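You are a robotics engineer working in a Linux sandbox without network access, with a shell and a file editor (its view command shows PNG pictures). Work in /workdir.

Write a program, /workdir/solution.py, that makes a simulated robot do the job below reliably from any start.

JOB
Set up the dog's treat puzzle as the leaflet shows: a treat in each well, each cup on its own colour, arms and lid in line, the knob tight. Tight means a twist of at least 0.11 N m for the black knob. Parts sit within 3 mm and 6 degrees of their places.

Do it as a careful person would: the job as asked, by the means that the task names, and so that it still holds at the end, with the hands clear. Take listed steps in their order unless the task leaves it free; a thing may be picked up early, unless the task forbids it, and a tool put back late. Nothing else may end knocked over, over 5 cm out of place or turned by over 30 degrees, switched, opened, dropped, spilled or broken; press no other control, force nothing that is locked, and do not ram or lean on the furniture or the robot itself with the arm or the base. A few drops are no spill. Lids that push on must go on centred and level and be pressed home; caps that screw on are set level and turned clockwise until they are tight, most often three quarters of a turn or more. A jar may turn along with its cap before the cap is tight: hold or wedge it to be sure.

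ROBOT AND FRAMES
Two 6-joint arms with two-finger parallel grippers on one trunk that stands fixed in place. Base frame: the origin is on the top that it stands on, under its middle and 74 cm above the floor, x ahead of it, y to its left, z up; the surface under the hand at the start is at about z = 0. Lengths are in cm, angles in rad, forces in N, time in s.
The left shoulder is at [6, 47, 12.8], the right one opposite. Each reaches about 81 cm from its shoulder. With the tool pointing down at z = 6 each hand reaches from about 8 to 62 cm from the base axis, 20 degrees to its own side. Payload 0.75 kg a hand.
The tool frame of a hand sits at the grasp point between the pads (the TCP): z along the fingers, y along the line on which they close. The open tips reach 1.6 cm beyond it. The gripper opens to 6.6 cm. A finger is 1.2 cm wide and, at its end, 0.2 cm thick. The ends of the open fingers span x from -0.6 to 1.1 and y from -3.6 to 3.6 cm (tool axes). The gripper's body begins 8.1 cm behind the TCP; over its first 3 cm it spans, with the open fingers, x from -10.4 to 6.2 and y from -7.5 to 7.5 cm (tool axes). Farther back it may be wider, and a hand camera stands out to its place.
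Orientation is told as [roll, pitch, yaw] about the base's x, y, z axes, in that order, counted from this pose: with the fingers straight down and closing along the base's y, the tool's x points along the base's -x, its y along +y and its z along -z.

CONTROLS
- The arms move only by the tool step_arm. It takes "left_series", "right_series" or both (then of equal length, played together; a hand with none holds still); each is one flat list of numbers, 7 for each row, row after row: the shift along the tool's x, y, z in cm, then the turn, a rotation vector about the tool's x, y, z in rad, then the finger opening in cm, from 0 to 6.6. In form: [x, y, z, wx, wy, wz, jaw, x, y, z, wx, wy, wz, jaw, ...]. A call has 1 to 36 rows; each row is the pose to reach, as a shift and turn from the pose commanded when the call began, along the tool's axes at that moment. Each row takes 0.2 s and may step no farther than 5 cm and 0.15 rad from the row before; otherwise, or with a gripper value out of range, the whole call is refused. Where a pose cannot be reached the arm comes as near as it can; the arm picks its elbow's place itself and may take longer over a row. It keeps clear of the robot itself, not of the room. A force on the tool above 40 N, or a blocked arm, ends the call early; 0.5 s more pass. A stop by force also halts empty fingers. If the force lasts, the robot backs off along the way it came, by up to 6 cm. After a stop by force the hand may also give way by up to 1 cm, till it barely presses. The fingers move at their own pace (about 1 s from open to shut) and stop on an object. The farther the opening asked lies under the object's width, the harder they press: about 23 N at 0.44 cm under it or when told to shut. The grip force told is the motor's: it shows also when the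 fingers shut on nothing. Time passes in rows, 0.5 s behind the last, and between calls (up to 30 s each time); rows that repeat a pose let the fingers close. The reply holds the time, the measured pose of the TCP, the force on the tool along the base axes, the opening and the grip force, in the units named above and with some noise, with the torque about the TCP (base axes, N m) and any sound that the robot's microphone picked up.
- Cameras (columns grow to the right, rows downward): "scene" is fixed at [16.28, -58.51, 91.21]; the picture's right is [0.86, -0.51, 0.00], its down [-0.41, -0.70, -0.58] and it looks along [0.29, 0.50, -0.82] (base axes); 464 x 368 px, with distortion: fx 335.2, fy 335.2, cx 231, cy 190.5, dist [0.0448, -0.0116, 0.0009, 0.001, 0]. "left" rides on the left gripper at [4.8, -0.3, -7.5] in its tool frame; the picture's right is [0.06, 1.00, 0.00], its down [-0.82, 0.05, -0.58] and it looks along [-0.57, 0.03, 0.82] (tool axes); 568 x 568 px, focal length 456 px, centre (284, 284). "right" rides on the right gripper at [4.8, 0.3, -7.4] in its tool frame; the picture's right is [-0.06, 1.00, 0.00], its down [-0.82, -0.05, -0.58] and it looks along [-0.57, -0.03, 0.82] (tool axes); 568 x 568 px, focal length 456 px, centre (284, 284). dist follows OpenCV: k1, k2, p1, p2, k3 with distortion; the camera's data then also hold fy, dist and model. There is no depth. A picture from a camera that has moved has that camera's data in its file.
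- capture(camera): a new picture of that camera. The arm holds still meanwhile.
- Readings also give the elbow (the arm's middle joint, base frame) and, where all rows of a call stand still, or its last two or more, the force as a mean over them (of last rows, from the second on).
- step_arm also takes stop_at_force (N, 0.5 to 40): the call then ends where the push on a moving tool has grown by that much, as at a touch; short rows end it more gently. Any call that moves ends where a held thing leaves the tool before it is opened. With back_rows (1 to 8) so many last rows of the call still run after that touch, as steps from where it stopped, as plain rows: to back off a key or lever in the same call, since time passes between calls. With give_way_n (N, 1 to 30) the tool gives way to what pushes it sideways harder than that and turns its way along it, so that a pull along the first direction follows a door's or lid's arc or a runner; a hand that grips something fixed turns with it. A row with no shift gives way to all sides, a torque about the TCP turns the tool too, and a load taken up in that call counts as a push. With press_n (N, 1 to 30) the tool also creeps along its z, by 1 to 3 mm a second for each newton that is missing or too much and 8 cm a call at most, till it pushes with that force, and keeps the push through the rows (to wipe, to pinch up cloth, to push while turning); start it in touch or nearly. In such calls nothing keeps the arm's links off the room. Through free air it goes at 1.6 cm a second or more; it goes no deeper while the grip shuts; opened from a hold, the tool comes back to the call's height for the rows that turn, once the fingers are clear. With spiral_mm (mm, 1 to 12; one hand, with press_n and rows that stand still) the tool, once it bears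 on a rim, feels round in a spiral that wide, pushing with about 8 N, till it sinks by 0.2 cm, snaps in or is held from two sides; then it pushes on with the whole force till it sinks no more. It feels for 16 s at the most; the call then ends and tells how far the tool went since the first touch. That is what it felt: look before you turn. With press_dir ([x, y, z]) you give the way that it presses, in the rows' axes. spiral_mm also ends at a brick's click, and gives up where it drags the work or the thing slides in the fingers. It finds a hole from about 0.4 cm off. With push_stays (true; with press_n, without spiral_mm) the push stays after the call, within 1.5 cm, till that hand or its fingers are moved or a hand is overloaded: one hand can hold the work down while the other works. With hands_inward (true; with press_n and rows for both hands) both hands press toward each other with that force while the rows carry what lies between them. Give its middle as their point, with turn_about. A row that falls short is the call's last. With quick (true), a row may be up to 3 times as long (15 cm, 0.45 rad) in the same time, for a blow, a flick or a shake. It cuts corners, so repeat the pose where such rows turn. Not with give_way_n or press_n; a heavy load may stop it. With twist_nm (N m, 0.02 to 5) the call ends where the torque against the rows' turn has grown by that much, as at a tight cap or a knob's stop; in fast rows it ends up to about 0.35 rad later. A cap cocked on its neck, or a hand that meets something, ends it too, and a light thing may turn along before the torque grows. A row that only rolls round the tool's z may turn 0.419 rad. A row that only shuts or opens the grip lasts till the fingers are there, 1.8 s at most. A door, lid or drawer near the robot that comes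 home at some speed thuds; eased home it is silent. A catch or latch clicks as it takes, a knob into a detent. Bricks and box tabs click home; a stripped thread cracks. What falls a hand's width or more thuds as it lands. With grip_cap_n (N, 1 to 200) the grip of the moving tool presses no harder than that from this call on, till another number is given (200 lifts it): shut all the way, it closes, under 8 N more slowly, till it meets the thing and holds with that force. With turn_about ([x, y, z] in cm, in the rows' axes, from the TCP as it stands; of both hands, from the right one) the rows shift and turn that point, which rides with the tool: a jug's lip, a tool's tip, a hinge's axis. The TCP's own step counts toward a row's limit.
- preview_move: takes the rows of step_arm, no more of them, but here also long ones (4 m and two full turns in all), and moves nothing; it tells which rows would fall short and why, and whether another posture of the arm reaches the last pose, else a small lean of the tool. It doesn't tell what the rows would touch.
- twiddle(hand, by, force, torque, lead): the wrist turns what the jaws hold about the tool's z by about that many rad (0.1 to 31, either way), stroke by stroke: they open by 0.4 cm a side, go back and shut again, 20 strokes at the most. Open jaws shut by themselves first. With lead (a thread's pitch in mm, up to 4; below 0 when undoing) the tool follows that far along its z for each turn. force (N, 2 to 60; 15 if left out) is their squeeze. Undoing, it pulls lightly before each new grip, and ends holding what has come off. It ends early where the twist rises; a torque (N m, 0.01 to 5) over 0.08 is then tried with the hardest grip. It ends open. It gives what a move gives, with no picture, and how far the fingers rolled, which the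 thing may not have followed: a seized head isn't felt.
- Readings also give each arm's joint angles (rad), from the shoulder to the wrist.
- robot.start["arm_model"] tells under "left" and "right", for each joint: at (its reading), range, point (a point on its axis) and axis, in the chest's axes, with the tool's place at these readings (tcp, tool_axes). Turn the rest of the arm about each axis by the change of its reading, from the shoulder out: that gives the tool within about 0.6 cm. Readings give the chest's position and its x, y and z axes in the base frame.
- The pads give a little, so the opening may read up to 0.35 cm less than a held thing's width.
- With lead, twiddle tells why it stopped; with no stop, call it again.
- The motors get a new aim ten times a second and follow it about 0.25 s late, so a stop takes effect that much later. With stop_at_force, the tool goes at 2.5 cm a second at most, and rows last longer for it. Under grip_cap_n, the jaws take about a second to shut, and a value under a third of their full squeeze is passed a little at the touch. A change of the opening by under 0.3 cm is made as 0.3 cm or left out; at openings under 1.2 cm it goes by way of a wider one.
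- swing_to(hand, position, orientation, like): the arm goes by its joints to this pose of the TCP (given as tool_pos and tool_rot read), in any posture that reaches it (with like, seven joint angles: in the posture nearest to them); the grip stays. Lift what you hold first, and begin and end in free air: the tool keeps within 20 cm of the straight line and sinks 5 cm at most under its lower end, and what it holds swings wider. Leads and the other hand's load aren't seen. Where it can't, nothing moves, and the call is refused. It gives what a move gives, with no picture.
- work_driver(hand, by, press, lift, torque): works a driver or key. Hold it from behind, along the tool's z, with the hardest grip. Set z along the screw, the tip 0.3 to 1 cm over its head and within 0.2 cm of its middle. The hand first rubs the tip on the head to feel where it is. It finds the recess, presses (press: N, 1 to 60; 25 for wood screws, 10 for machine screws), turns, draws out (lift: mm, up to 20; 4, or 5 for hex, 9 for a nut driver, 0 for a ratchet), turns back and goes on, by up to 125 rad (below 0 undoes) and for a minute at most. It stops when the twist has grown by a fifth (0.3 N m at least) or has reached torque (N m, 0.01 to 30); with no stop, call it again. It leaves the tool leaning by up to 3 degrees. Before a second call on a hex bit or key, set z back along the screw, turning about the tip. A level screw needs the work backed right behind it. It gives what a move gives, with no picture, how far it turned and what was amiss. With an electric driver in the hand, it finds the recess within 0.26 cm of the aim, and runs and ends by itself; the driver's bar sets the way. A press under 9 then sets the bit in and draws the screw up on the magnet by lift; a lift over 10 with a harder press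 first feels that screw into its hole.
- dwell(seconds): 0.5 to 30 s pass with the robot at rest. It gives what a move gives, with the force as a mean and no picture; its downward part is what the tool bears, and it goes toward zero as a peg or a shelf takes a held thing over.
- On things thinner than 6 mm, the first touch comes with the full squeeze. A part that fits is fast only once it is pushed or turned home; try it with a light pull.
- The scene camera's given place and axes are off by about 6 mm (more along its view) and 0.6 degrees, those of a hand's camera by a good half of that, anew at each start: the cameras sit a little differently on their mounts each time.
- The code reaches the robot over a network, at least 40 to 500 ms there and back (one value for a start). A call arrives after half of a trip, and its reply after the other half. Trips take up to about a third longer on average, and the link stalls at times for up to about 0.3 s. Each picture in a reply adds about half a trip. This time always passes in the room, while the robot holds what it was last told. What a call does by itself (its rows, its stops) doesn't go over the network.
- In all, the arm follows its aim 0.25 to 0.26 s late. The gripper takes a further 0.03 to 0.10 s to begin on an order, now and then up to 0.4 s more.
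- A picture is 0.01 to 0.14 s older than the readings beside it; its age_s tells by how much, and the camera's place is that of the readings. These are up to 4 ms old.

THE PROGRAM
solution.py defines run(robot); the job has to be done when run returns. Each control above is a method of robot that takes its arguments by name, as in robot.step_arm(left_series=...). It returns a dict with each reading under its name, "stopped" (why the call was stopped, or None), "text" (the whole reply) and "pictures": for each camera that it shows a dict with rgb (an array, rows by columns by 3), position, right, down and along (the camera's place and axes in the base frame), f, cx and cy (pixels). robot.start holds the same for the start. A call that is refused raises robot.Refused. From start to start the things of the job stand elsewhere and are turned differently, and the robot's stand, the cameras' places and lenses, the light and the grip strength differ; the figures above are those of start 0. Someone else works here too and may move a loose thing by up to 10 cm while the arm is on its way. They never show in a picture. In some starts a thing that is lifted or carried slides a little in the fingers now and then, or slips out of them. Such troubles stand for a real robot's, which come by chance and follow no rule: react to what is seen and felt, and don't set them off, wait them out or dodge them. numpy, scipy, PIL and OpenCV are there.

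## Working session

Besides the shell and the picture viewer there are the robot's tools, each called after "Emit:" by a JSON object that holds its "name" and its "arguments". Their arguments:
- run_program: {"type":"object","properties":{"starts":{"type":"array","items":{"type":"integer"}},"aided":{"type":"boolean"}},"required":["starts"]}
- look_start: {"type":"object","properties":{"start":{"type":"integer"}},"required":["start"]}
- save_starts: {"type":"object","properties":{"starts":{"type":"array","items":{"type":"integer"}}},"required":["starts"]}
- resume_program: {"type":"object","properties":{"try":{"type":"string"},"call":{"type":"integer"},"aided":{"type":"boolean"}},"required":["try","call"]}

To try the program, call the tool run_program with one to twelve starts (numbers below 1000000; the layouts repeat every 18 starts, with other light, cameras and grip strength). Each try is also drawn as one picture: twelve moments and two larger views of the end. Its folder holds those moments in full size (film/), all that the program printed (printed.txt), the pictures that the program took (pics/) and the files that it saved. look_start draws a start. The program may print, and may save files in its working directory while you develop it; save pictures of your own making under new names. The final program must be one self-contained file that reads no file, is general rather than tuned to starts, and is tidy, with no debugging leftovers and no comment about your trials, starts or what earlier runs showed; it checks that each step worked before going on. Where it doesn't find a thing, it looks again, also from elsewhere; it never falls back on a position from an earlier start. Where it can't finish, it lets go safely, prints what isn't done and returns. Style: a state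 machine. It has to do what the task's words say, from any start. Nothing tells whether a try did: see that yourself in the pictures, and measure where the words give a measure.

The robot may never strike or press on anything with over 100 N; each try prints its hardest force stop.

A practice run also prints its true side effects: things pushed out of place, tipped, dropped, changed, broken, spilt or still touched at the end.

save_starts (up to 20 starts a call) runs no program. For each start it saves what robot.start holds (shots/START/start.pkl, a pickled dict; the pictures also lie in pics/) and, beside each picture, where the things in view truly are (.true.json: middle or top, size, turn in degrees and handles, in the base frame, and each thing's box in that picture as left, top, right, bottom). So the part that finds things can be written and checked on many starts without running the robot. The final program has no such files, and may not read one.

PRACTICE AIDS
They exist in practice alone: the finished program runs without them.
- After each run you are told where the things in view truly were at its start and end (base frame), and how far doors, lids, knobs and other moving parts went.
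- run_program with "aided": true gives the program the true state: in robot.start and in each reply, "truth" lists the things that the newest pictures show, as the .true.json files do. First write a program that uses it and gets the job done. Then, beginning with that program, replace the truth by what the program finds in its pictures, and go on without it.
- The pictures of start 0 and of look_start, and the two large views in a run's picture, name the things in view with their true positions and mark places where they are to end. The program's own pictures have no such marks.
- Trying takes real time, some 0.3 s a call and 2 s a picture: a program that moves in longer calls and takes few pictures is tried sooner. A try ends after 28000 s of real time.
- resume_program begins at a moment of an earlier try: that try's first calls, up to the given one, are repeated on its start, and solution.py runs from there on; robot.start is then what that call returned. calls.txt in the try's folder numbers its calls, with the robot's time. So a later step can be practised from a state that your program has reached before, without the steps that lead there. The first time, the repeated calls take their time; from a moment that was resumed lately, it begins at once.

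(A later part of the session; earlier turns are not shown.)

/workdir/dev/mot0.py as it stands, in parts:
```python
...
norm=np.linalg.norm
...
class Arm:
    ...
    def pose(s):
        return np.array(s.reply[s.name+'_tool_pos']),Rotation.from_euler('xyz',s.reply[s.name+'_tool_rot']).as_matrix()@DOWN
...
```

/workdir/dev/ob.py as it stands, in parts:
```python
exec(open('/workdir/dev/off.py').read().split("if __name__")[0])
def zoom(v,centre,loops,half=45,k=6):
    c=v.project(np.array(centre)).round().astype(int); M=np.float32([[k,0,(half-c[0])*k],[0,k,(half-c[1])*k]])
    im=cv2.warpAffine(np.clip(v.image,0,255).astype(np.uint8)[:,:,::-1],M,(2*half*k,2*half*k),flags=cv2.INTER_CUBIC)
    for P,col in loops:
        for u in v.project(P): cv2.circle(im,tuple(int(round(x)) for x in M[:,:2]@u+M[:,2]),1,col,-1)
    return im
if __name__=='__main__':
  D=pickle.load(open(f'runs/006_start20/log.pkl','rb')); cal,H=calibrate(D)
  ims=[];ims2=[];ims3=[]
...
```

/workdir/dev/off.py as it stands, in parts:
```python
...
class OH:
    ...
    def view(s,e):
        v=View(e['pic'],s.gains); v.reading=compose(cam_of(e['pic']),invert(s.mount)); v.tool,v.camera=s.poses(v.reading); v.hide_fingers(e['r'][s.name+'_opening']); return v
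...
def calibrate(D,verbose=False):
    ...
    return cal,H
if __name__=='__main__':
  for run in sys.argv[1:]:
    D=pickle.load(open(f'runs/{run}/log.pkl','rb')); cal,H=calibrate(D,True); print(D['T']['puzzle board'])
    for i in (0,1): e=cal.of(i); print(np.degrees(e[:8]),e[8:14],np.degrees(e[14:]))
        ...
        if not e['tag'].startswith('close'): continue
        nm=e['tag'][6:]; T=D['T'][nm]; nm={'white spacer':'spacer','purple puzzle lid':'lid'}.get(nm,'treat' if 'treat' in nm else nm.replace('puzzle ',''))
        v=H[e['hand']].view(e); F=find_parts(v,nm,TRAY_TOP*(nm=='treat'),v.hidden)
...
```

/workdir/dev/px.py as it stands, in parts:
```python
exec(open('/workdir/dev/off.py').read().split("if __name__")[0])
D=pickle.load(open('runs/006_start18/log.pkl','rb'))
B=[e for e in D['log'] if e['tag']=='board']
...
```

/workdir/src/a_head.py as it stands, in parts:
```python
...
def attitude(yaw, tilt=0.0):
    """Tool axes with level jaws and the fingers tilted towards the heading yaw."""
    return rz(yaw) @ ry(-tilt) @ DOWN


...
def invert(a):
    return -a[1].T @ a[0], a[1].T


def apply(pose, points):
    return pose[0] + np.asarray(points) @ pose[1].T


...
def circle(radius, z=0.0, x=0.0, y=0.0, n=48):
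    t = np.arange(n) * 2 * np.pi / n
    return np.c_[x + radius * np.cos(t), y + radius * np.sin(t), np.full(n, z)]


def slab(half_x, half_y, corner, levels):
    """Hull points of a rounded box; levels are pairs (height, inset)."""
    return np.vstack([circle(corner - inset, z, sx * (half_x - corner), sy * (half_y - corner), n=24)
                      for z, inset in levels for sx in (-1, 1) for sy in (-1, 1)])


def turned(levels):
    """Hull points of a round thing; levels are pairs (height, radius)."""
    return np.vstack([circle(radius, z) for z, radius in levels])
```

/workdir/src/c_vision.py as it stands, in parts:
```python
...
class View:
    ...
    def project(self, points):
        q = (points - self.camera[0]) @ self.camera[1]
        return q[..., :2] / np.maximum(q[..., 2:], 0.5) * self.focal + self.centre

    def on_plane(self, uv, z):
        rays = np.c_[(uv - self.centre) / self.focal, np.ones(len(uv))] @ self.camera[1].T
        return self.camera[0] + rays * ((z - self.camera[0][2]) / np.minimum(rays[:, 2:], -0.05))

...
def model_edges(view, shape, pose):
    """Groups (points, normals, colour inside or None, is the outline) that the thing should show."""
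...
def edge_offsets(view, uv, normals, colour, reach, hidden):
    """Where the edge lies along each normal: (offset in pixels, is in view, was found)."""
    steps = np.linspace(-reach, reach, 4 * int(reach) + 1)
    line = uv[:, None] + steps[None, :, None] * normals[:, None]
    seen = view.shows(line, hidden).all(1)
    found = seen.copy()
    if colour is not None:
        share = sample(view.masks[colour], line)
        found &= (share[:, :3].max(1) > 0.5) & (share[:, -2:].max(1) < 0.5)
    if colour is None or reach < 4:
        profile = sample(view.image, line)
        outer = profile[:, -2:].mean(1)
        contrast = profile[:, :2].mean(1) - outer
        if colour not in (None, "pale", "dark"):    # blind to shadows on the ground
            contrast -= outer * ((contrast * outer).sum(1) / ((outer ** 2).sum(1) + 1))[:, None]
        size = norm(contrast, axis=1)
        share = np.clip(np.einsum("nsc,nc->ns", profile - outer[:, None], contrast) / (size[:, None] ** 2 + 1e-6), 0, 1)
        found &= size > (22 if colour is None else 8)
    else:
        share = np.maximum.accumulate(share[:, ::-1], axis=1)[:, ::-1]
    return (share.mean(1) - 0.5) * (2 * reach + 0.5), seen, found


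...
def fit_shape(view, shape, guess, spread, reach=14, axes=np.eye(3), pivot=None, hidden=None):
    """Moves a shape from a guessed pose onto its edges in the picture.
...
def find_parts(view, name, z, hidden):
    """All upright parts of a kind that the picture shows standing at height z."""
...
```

View /workdir/dev/v.png

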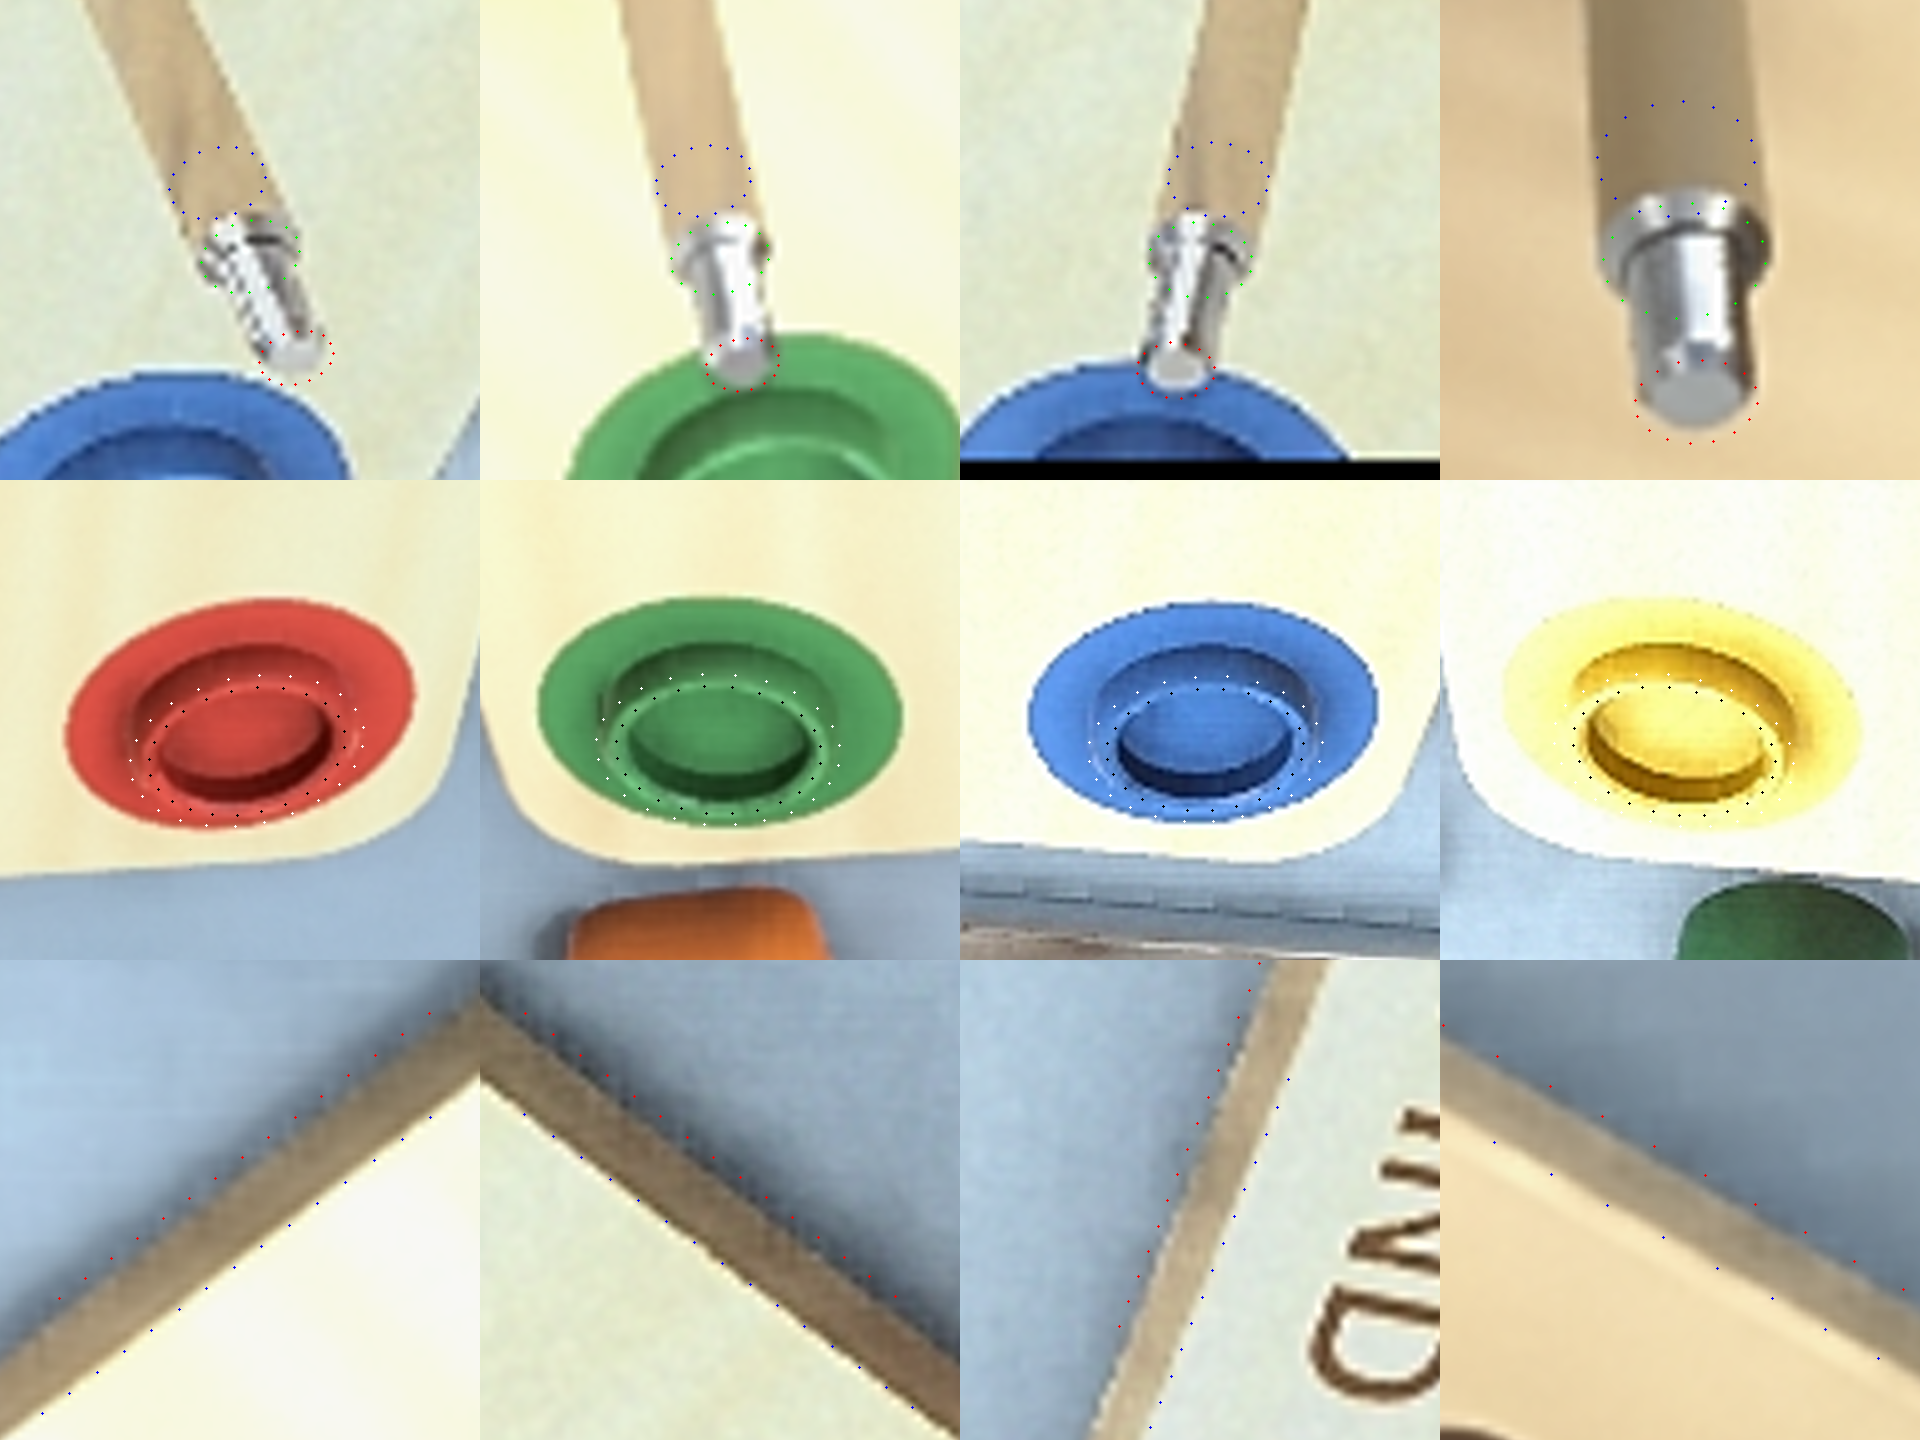

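```bash
cd /workdir && cat > dev/sz.py <<'E'
exec(open('/workdir/dev/off.py').read().split("if __name__")[0])
import copy
for run in ('006_start18','006_start20'):
    D=pickle.load(open(f'runs/{run}/log.pkl','rb')); cal,H=calibrate(D)
    C=[e for e in D['log'] if e['tag'].startswith('close')]
    for a,b in zip(C[::2],C[1::2]):
        nm=a['tag'][6:]; T=D['T'][nm]; nm={'white spacer':'spacer','purple puzzle lid':'lid'}.get(nm,'treat' if 'treat' in nm else nm.replace('puzzle ',''))
        sh=SHAPES[nm]; out=[]
        for e in (a,b):
            v=H[e['hand']].view(e); F=find_parts(v,nm,TRAY_TOP*(nm=='treat'),v.hidden)
            if not F: break
            f=min(F,key=lambda f:norm(f.pose[0][:2]-T['centre'][:2]))
            f=fit_shape(v,sh,f.pose,[1,1,3,1e-3,1e-3,1e-3 if sh.is_round else .1],4)
            top=f.pose[0]+sh.height*UP; out.append((v.camera[0],top-v.camera[0],f.pose[0][2]))
        if len(out)<2: continue
        (c1,d1,z1),(c2,d2,z2)=out; k=(c2-c1)@(d1-d2)/((d1-d2)@(d1-d2))
        print(nm,'dist %.1f %.1f z %.2f %.2f scale %.3f'%(norm(d1),norm(d2),z1,z2,k),'bottom z %.2f'%((c1+k*d1)[2]-sh.height),'res',c1+k*d1-c2-k*d2)
E
python3 dev/sz.py
```

```text
spacer dist 12.9 16.1 z 0.07 0.18 scale 1.014 bottom z -0.11 res [-0.03 -0.02 -0.09]
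orange arm dist 13.0 16.5 z 0.12 0.24 scale 1.034 bottom z -0.29 res [ 0.01  0.02 -0.03]
lid dist 12.5 16.2 z 0.10 0.27 scale 1.045 bottom z -0.42 res [-0.06 -0.01 -0.04]
red cup dist 14.4 17.8 z -0.54 -0.58 scale 0.973 bottom z -0.18 res [-0.01  0.04 -0.03]
yellow cup dist 14.2 17.9 z -0.14 -0.38 scale 0.961 bottom z 0.25 res [-0.07 -0.05  0.12]
green cup dist 14.4 18.1 z -0.46 -0.50 scale 0.970 bottom z -0.06 res [ 0.02  0.05 -0.03]
treat dist 14.4 18.2 z 0.01 -0.21 scale 0.949 bottom z 0.69 res [ 0.04 -0.01  0.07]
treat dist 14.3 18.3 z -0.02 -0.22 scale 0.950 bottom z 0.66 res [ 0.03 -0.01  0.06]
blue cup dist 14.4 17.7 z -0.43 -0.45 scale 0.981 bottom z -0.18 res [ 0.01  0.04 -0.03]
spacer dist 13.3 16.8 z 0.04 0.09 scale 1.017 bottom z -0.17 res [ 0.02 -0.01 -0.  ]
orange arm dist 13.5 17.3 z -0.09 -0.13 scale 0.982 bottom z 0.14 res [-0.04  0.01 -0.01]
teal arm dist 13.8 17.0 z 0.09 0.11 scale 1.001 bottom z 0.07 res [-0.01  0.02 -0.02]
lid dist 15.0 16.7 z 0.51 0.51 scale 1.032 bottom z 0.05 res [-0.03  0.02  0.02]
red cup dist 13.5 17.5 z -0.18 -0.24 scale 0.983 bottom z 0.04 res [ 0.07 -0.02  0.02]
yellow cup dist 14.1 17.7 z -0.46 -0.52 scale 0.976 bottom z -0.15 res [-0.01  0.04 -0.01]
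blue cup dist 13.9 17.7 z -0.41 -0.48 scale 0.979 bottom z -0.14 res [0.02 0.05 0.01]
green cup dist 13.9 17.5 z -0.37 -0.42 scale 0.987 bottom z -0.21 res [0.02 0.03 0.01]
treat dist 13.7 17.7 z 0.12 -0.12 scale 0.960 bottom z 0.63 res [ 0.05 -0.04  0.12]
treat dist 13.8 17.4 z 0.13 -0.07 scale 0.963 bottom z 0.60 res [ 0.06 -0.03  0.1 ]
```

```bash
cd /workdir && cat > dev/sz.py <<'E'
exec(open('/workdir/dev/ob.py').read().split("if __name__==")[0])
ims=[]
for run in ('006_start18','006_start20'):
    D=pickle.load(open(f'runs/{run}/log.pkl','rb')); cal,H=calibrate(D)
    C=[e for e in D['log'] if e['tag'].startswith('close')]
    for e in C[::2]:
        nm=e['tag'][6:]; T=D['T'][nm]; nm={'white spacer':'spacer','purple puzzle lid':'lid'}.get(nm,'treat' if 'treat' in nm else nm.replace('puzzle ',''))
        sh=SHAPES[nm]; z=TRAY_TOP*(nm=='treat')
        v=H[e['hand']].view(e); F=find_parts(v,nm,z,v.hidden)
        if not F: continue
        f=min(F,key=lambda f:norm(f.pose[0][:2]-T['centre'][:2])); g=(np.r_[v.on_plane(v.project(f.pose[0]+sh.height*UP)[None],z+sh.height)[0,:2],z],f.pose[1])
        f=fit_shape(v,sh,g,[1,1,.001,1e-3,1e-3,1e-3 if sh.is_round else .1],6); o=[]
        for P,n,c,_ in model_edges(v,sh,f.pose):
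            off,seen,ok=edge_offsets(v,v.project(P),n,c,6 if c is None else 3.9,None); d=((P-v.camera[0])@v.camera[1][:,2])/v.focal
            top=P[:,2]>z+.5*sh.height
            o.append('/'.join('%.3f'%np.median((off*d)[ok&m]) for m in (top,~top) if (ok&m).sum()>3))
        print(nm,o)
        if run[-1]=='0' or nm=='treat': 
            h={'treat':60,'spacer':80}.get(nm,120 if 'cup' in nm else 160); k=480//h//2*1.0
            ims.append(zoom(v,f.pose[0]+sh.height*UP*.7,[(P,(0,255,0)) for P,*_ in model_edges(v,sh,f.pose)],h,240//h if 240%h==0 else 1) if 240%h==0 else cv2.resize(zoom(v,f.pose[0]+sh.height*UP,[(P,(0,255,0)) for P,*_ in model_edges(v,sh,f.pose)],h,2),(480,480)))
ims=[cv2.resize(i,(640,640),interpolation=cv2.INTER_CUBIC) for i in (ims[0],ims[-1],ims[2],ims[5],ims[6],ims[8])]
cv2.imwrite('dev/v.png',np.vstack([np.hstack(ims[:3]),np.hstack(ims[3:])]))
E
sed -i 's/^exec(open(.\/workdir\/dev\/ob.py.).read().split("if __name__==")\[0\])/exec(open("\/workdir\/dev\/ob.py").read().split("\\nif __name__==")[0])/' dev/sz.py; sed -i 's/steps = np.linspace(-reach, reach, 4 \* int(reach) + 1)/steps = np.linspace(-reach, reach, 4 * int(reach) + 1)/' src/c_vision.py; python3 dev/sz.py
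```

```text
spacer ['0.009']
orange arm ['0.018', '0.021', '-0.027', '-0.023']
lid ['-0.037', '0.008']
red cup ['-0.027/-0.018']
yellow cup ['-0.028/-0.025']
green cup ['-0.054/-0.052']
treat ['-0.027/-0.037']
treat ['-0.028/-0.035']
blue cup ['-0.053/-0.057']
spacer ['0.004']
orange arm ['-0.004', '0.022', '-0.033', '-0.001']
teal arm ['0.012/0.006', '0.032', '-0.006', '']
lid ['-0.000', '0.041']
red cup ['-0.022/-0.029']
yellow cup ['-0.057/-0.049']
blue cup ['-0.056/-0.052']
green cup ['-0.048/-0.047']
treat ['-0.018/-0.023']
treat ['-0.018/-0.021']
```

View /workdir/dev/v.png

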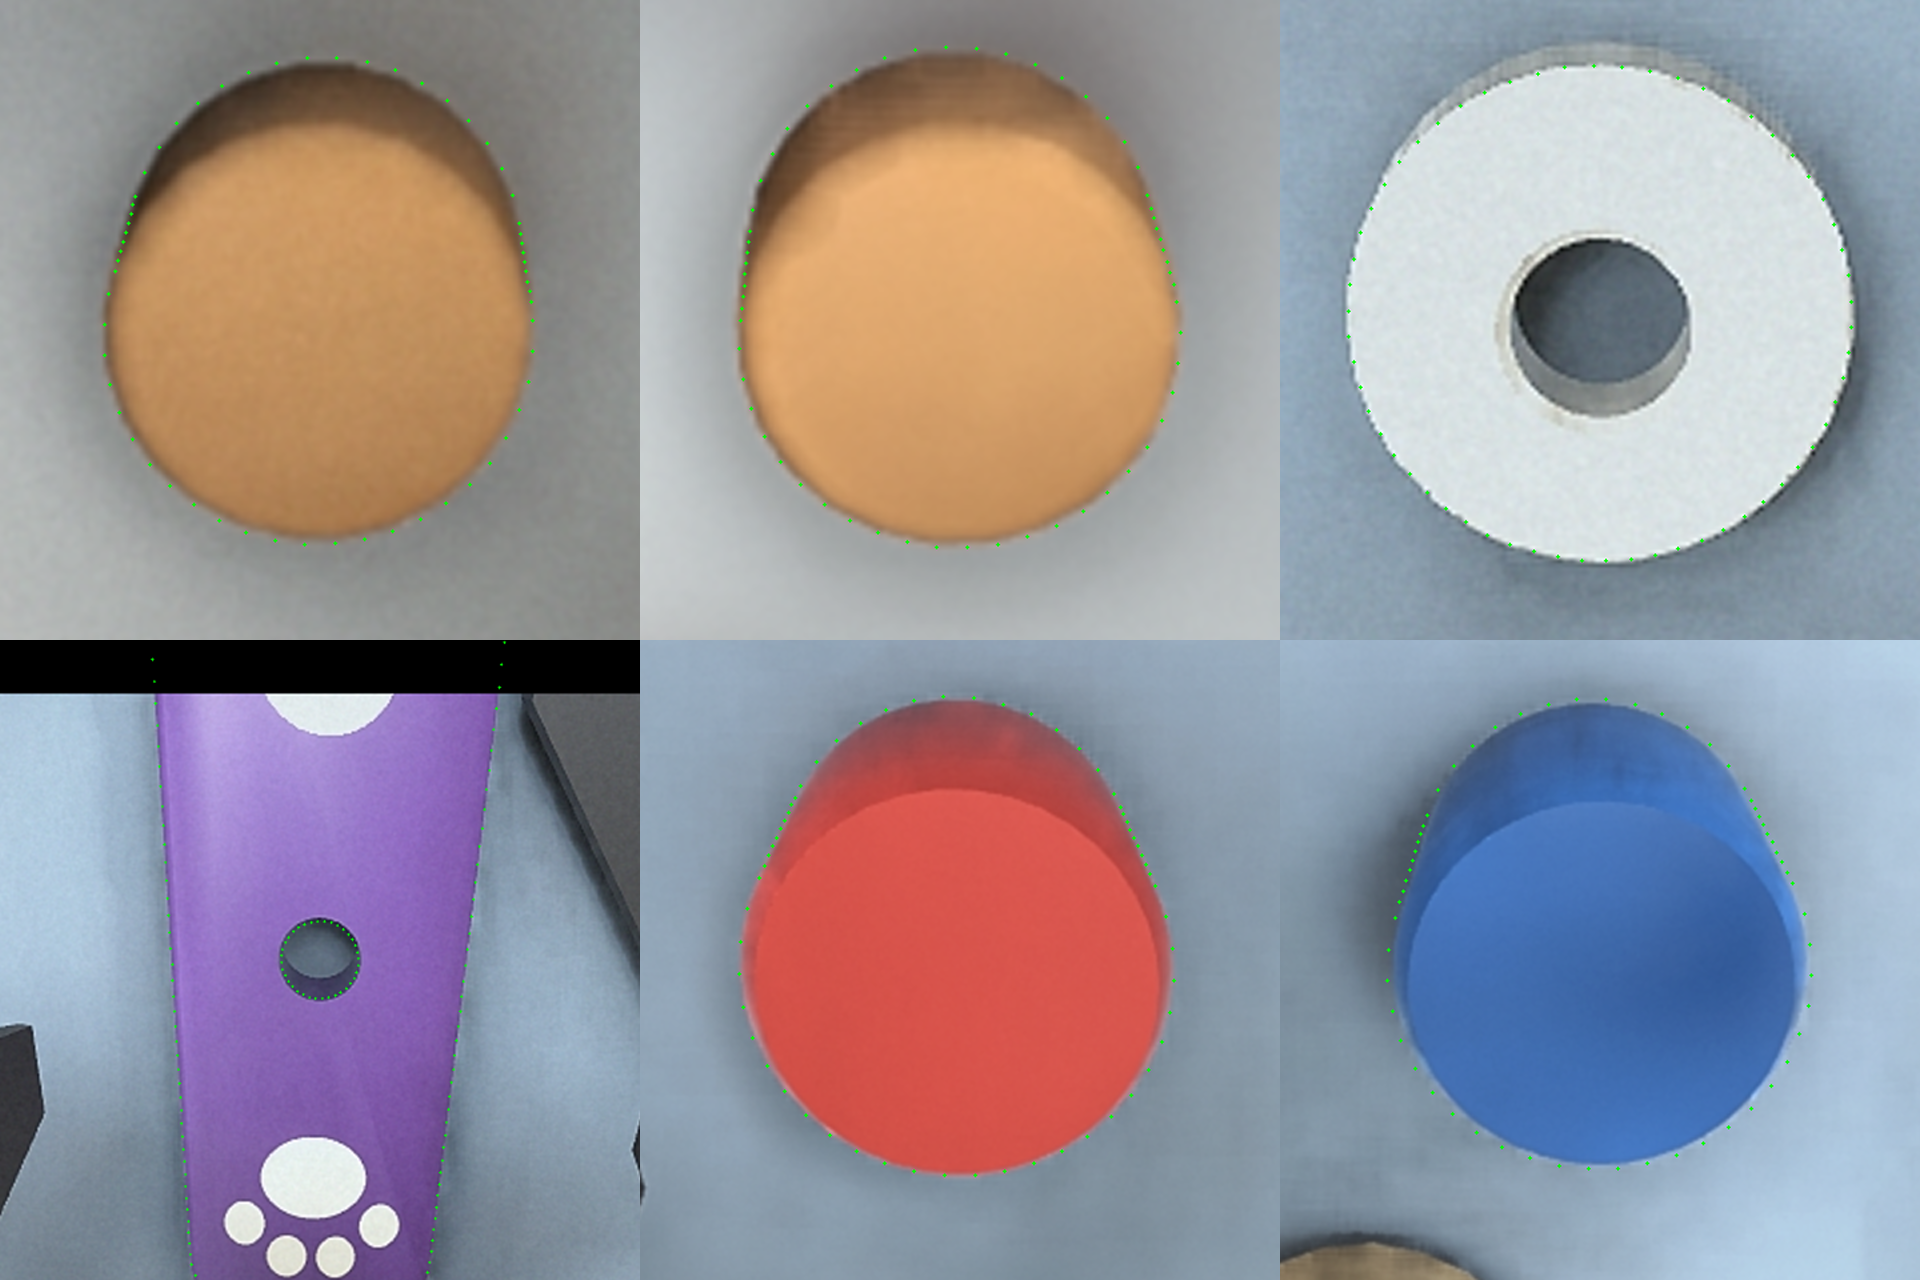

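```bash
cd /workdir && python3 - <<'E'
import pickle,numpy as np
S=pickle.load(open('shots/0/start.pkl','rb'))
print(S['arm_model']['left']['range'],S['arm_model']['right']['range'],S['left_tool_rot'],S['left_tool_pos'],S['pictures']['left']['position'],S['pictures']['left']['right'])
for s in range(18):
    S=pickle.load(open(f'shots/{s}/start.pkl','rb')); print(s,S['left_tool_pos'],S['right_tool_pos'],end=' | ')
E
cat > src/b_parts.py <<'E'
# ---------------------------------------------------------------- the things

@dataclass
class Shape:
    colour: str
    half_length: float
    half_width: float
    height: float
    hull: np.ndarray
    outline: np.ndarray = None                      # what shows as its colour, if not the hull
    holes: list = field(default_factory=list)       # (x, radius) of rims in the top face
    spots: list = field(default_factory=list)       # (x, y, colour) of discs on the top face
    bite: float = 1.0                               # fingertips this far below the top
    pad: float = 0.25                               # held this far along the tool's x
    squeeze: float = 15.0                           # N

    def __post_init__(self):
        self.is_round = self.half_length == self.half_width
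        if self.is_round:
            self.top = np.vstack([circle(self.half_width * k, self.height, n=n) for k, n in ((1, 16), (0.5, 6))])
        else:
            self.top = np.array([(x, y, self.height) for x in np.linspace(-1, 1, 21) * self.half_length
                                 for y in np.linspace(-1, 1, 7) * self.half_width])


BOARD_TOP = 2.3
POST_TOP = 10.3
RING_TOP = 3.0
TRAY_TOP = 0.4
SPOT_RADIUS = 2.9
SPOTS = {"red": (-11.5, -6.2), "yellow": (11.5, -6.2), "blue": (11.5, 6.2), "green": (-11.5, 6.2)}
ARM_WELL = 4.8
ARM_WELL_DEPTH = 1.8
BORE = (0.0, 0.65)


def bar(colour, height, holes, bite):
    hull = slab(7.2, 2.4, 1.2, [(0.0, 0.2), (0.2, 0.0), (height - 0.2, 0.0), (height, 0.2)])
    return Shape(colour, 7.2, 2.4, height, hull, holes=holes, bite=bite, squeeze=20.0)


def cup(colour):
    return Shape(colour, 2.3, 2.3, 3.8, turned([(0.0, 2.3), (3.5, 2.3), (3.8, 2.15)]), bite=2.0, squeeze=10.0)


BOARD = Shape("wood", 15.5, 10.0, BOARD_TOP, slab(15.5, 10.0, 2.5, [(0.0, 0.0), (2.15, 0.0), (BOARD_TOP, 0.15)]),
              spots=[(x, y, colour) for colour, (x, y) in SPOTS.items()])
POST = Shape("wood", 0.6, 0.6, POST_TOP, turned([(BOARD_TOP, 0.6), (POST_TOP, 0.6)]))
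SUNK_TREAT = Shape(None, 1.2, 1.2, 1.6, circle(1.17, 1.5))
SHAPES = {
    "spacer": Shape("pale", 1.8, 1.8, 0.9, turned([(0.0, 1.8), (0.9, 1.8)]), outline=circle(1.775, 0.9), bite=0.72),
    "orange arm": bar("orange", 2.3, [BORE, (-ARM_WELL, 1.58), (ARM_WELL, 1.58)], 1.9),
    "teal arm": bar("teal", 2.3, [BORE, (-ARM_WELL, 1.58), (ARM_WELL, 1.58)], 1.9),
    "lid": bar("purple", 1.2, [BORE], 1.0),
    "knob": Shape("dark", 1.7, 1.7, 2.8, turned([(0.0, 1.0), (1.0, 1.65), (2.6, 1.65), (2.8, 1.5)]),
                  bite=1.6, pad=0.0),
    "treat": Shape("brown", 1.2, 1.2, 1.6, turned([(0.0, 1.12), (0.1, 1.18), (1.5, 1.18), (1.6, 1.08)]),
                   bite=0.7, squeeze=5.0),
    **{colour + " cup": cup(colour) for colour in SPOTS},
}


@dataclass(eq=False)
class Step:
    """One line of the leaflet: a kind of part and its seat, in the board's frame."""
    name: str
    where: str
    seat: tuple
    entry: float                # from this height down its underside is guided
    rim: float = 0.0            # the fingertips stay above this
    carrier: "Step" = None      # the arm whose well is the seat


def leaflet():
    steps, z = [], BOARD_TOP
    for name in ("spacer", "orange arm", "teal arm", "lid", "knob"):
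        layer = Step(name, "on the post", (0.0, 0.0, z), POST_TOP)
        z += SHAPES[name].height
        steps.append(layer)
        steps += [Step("treat", "in the " + name, (x, 0.0, z - ARM_WELL_DEPTH), z, z, layer)
                  for x, _ in SHAPES[name].holes[1:]]
    steps += [Step("treat", f"in the {colour} well", (x, y, BOARD_TOP), RING_TOP, RING_TOP)
              for colour, (x, y) in SPOTS.items()]
    steps += [Step(colour + " cup", "on its colour", (x, y, BOARD_TOP), BOARD_TOP + SHAPES["treat"].height)
              for colour, (x, y) in SPOTS.items()]
    return steps


FULL_OPENING = 6.6
TIP = np.array([0.3, 0.0, 1.6])                     # between the fingertips, in the tool frame


def finger_edge(opening, side):
    """The corners that outline a finger in its hand's camera, in the tool frame."""
    corners = np.array([[1.74, 1.56, -2.4], [0.815, 0.166, 1.6], [0.815, 0.0, 1.6],
                        [-0.172, 0.0, 1.6], [-1.586, 0.387, -2.4]])
    return (corners + [0.0, opening / 2, 0.0]) * [1.0, side, 1.0]


def tip_level(tool):
    return apply(tool, TIP)[2] - 0.55 * abs(tool[1][2, 0])


def grip_pose(shape, pose, yaw, tilt):
    """The tool's pose when it holds an upright part."""
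    axes = attitude(yaw, tilt)
    middle = pose[0] + (shape.height - shape.bite / 2 + 0.45 * abs(np.sin(tilt))) * UP
    return middle - axes @ [shape.pad, 0.0, TIP[2] - shape.bite / 2 / np.cos(tilt)], axes


def gripper_gap(points, tool, opening):
    """Least distance from points to the fingers, the gripper's body and its camera."""
    x, y, z = apply(invert(tool), points[points[:, 2] > tip_level(tool) - 0.05]).T
    y, back = np.abs(y), TIP[2] - z
    fingers = [-back, back - 10, opening / 2 - y, y - opening / 2 - 0.2 - 0.37 * back,
               x - 0.9 - 0.25 * back, -0.3 - 0.36 * back - x]
    body = [z + 8.1, -24 - z, y - 7.5, x - 6.2, -10.4 - x]
    camera = [z + 6.5, -14 - z, y - 2.5, x - 7.5, 3.0 - x]
    return min(np.max(sides, axis=0).min(initial=20.0) for sides in (fingers, body, camera))


def part_gap(points, shape, pose):
    """Least distance from points to a carried part."""
    x, y, z = apply(invert(pose), points).T
    return np.max([np.abs(x) - shape.half_length, np.abs(y) - shape.half_width, -z], axis=0).min(initial=20.0)


E
```

```text
[[-3.05433, 3.05433], [-1.81514, 1.22173], [0.0, 0.0], [0.03491, 3.10669], [-3.05433, 3.05433], [-1.8326, 2.19911], [-3.05433, 3.05433]] [[-3.05433, 3.05433], [-1.81514, 1.22173], [0.0, 0.0], [0.03491, 3.10669], [-3.05433, 3.05433], [-1.8326, 2.19911], [-3.05433, 3.05433]] [0.021, 0.013, -0.01] [28.72, 0.11, 21.34] [24.01 -0.3  28.9 ] [-0.0482  0.9985  0.0221]
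0 [28.72, 0.11, 21.34] [30.88, -28.24, 30.65] | 1 [39.62, 47.04, 27.39] [30.52, -36.53, 28.08] | 2 [34.87, 4.83, 21.39] [39.03, -32.58, 26.62] | 3 [39.54, 47.06, 23.25] [33.67, -37.85, 23.98] | 4 [39.51, 47.03, 25.43] [34.39, -31.96, 26.14] | 5 [27.89, 7.53, 26.88] [36.86, -19.53, 21.68] | 6 [33.77, 10.04, 21.57] [30.89, -17.18, 25.21] | 7 [28.72, 0.31, 21.47] [33.28, -38.49, 31.5] | 8 [33.57, 10.86, 21.62] [38.44, -27.9, 21.73] | 9 [28.72, 0.67, 21.47] [38.67, -37.44, 23.98] | 10 [34.56, 6.87, 21.53] [29.7, -19.25, 28.8] | 11 [33.66, 10.51, 21.6] [36.97, -19.26, 21.67] | 12 [34.61, 6.42, 21.51] [29.77, -19.17, 27.68] | 13 [34.95, 4.49, 21.47] [35.02, -22.74, 21.8] | 14 [34.77, 5.91, 23.85] [38.6, -31.78, 26.47] | 15 [28.72, 0.97, 21.46] [29.41, -29.81, 33.53] | 16 [28.73, 1.6, 21.51] [37.33, -41.16, 25.05] | 17 [39.49, 46.83, 20.23] [34.22, -33.94, 30.71] | 
```

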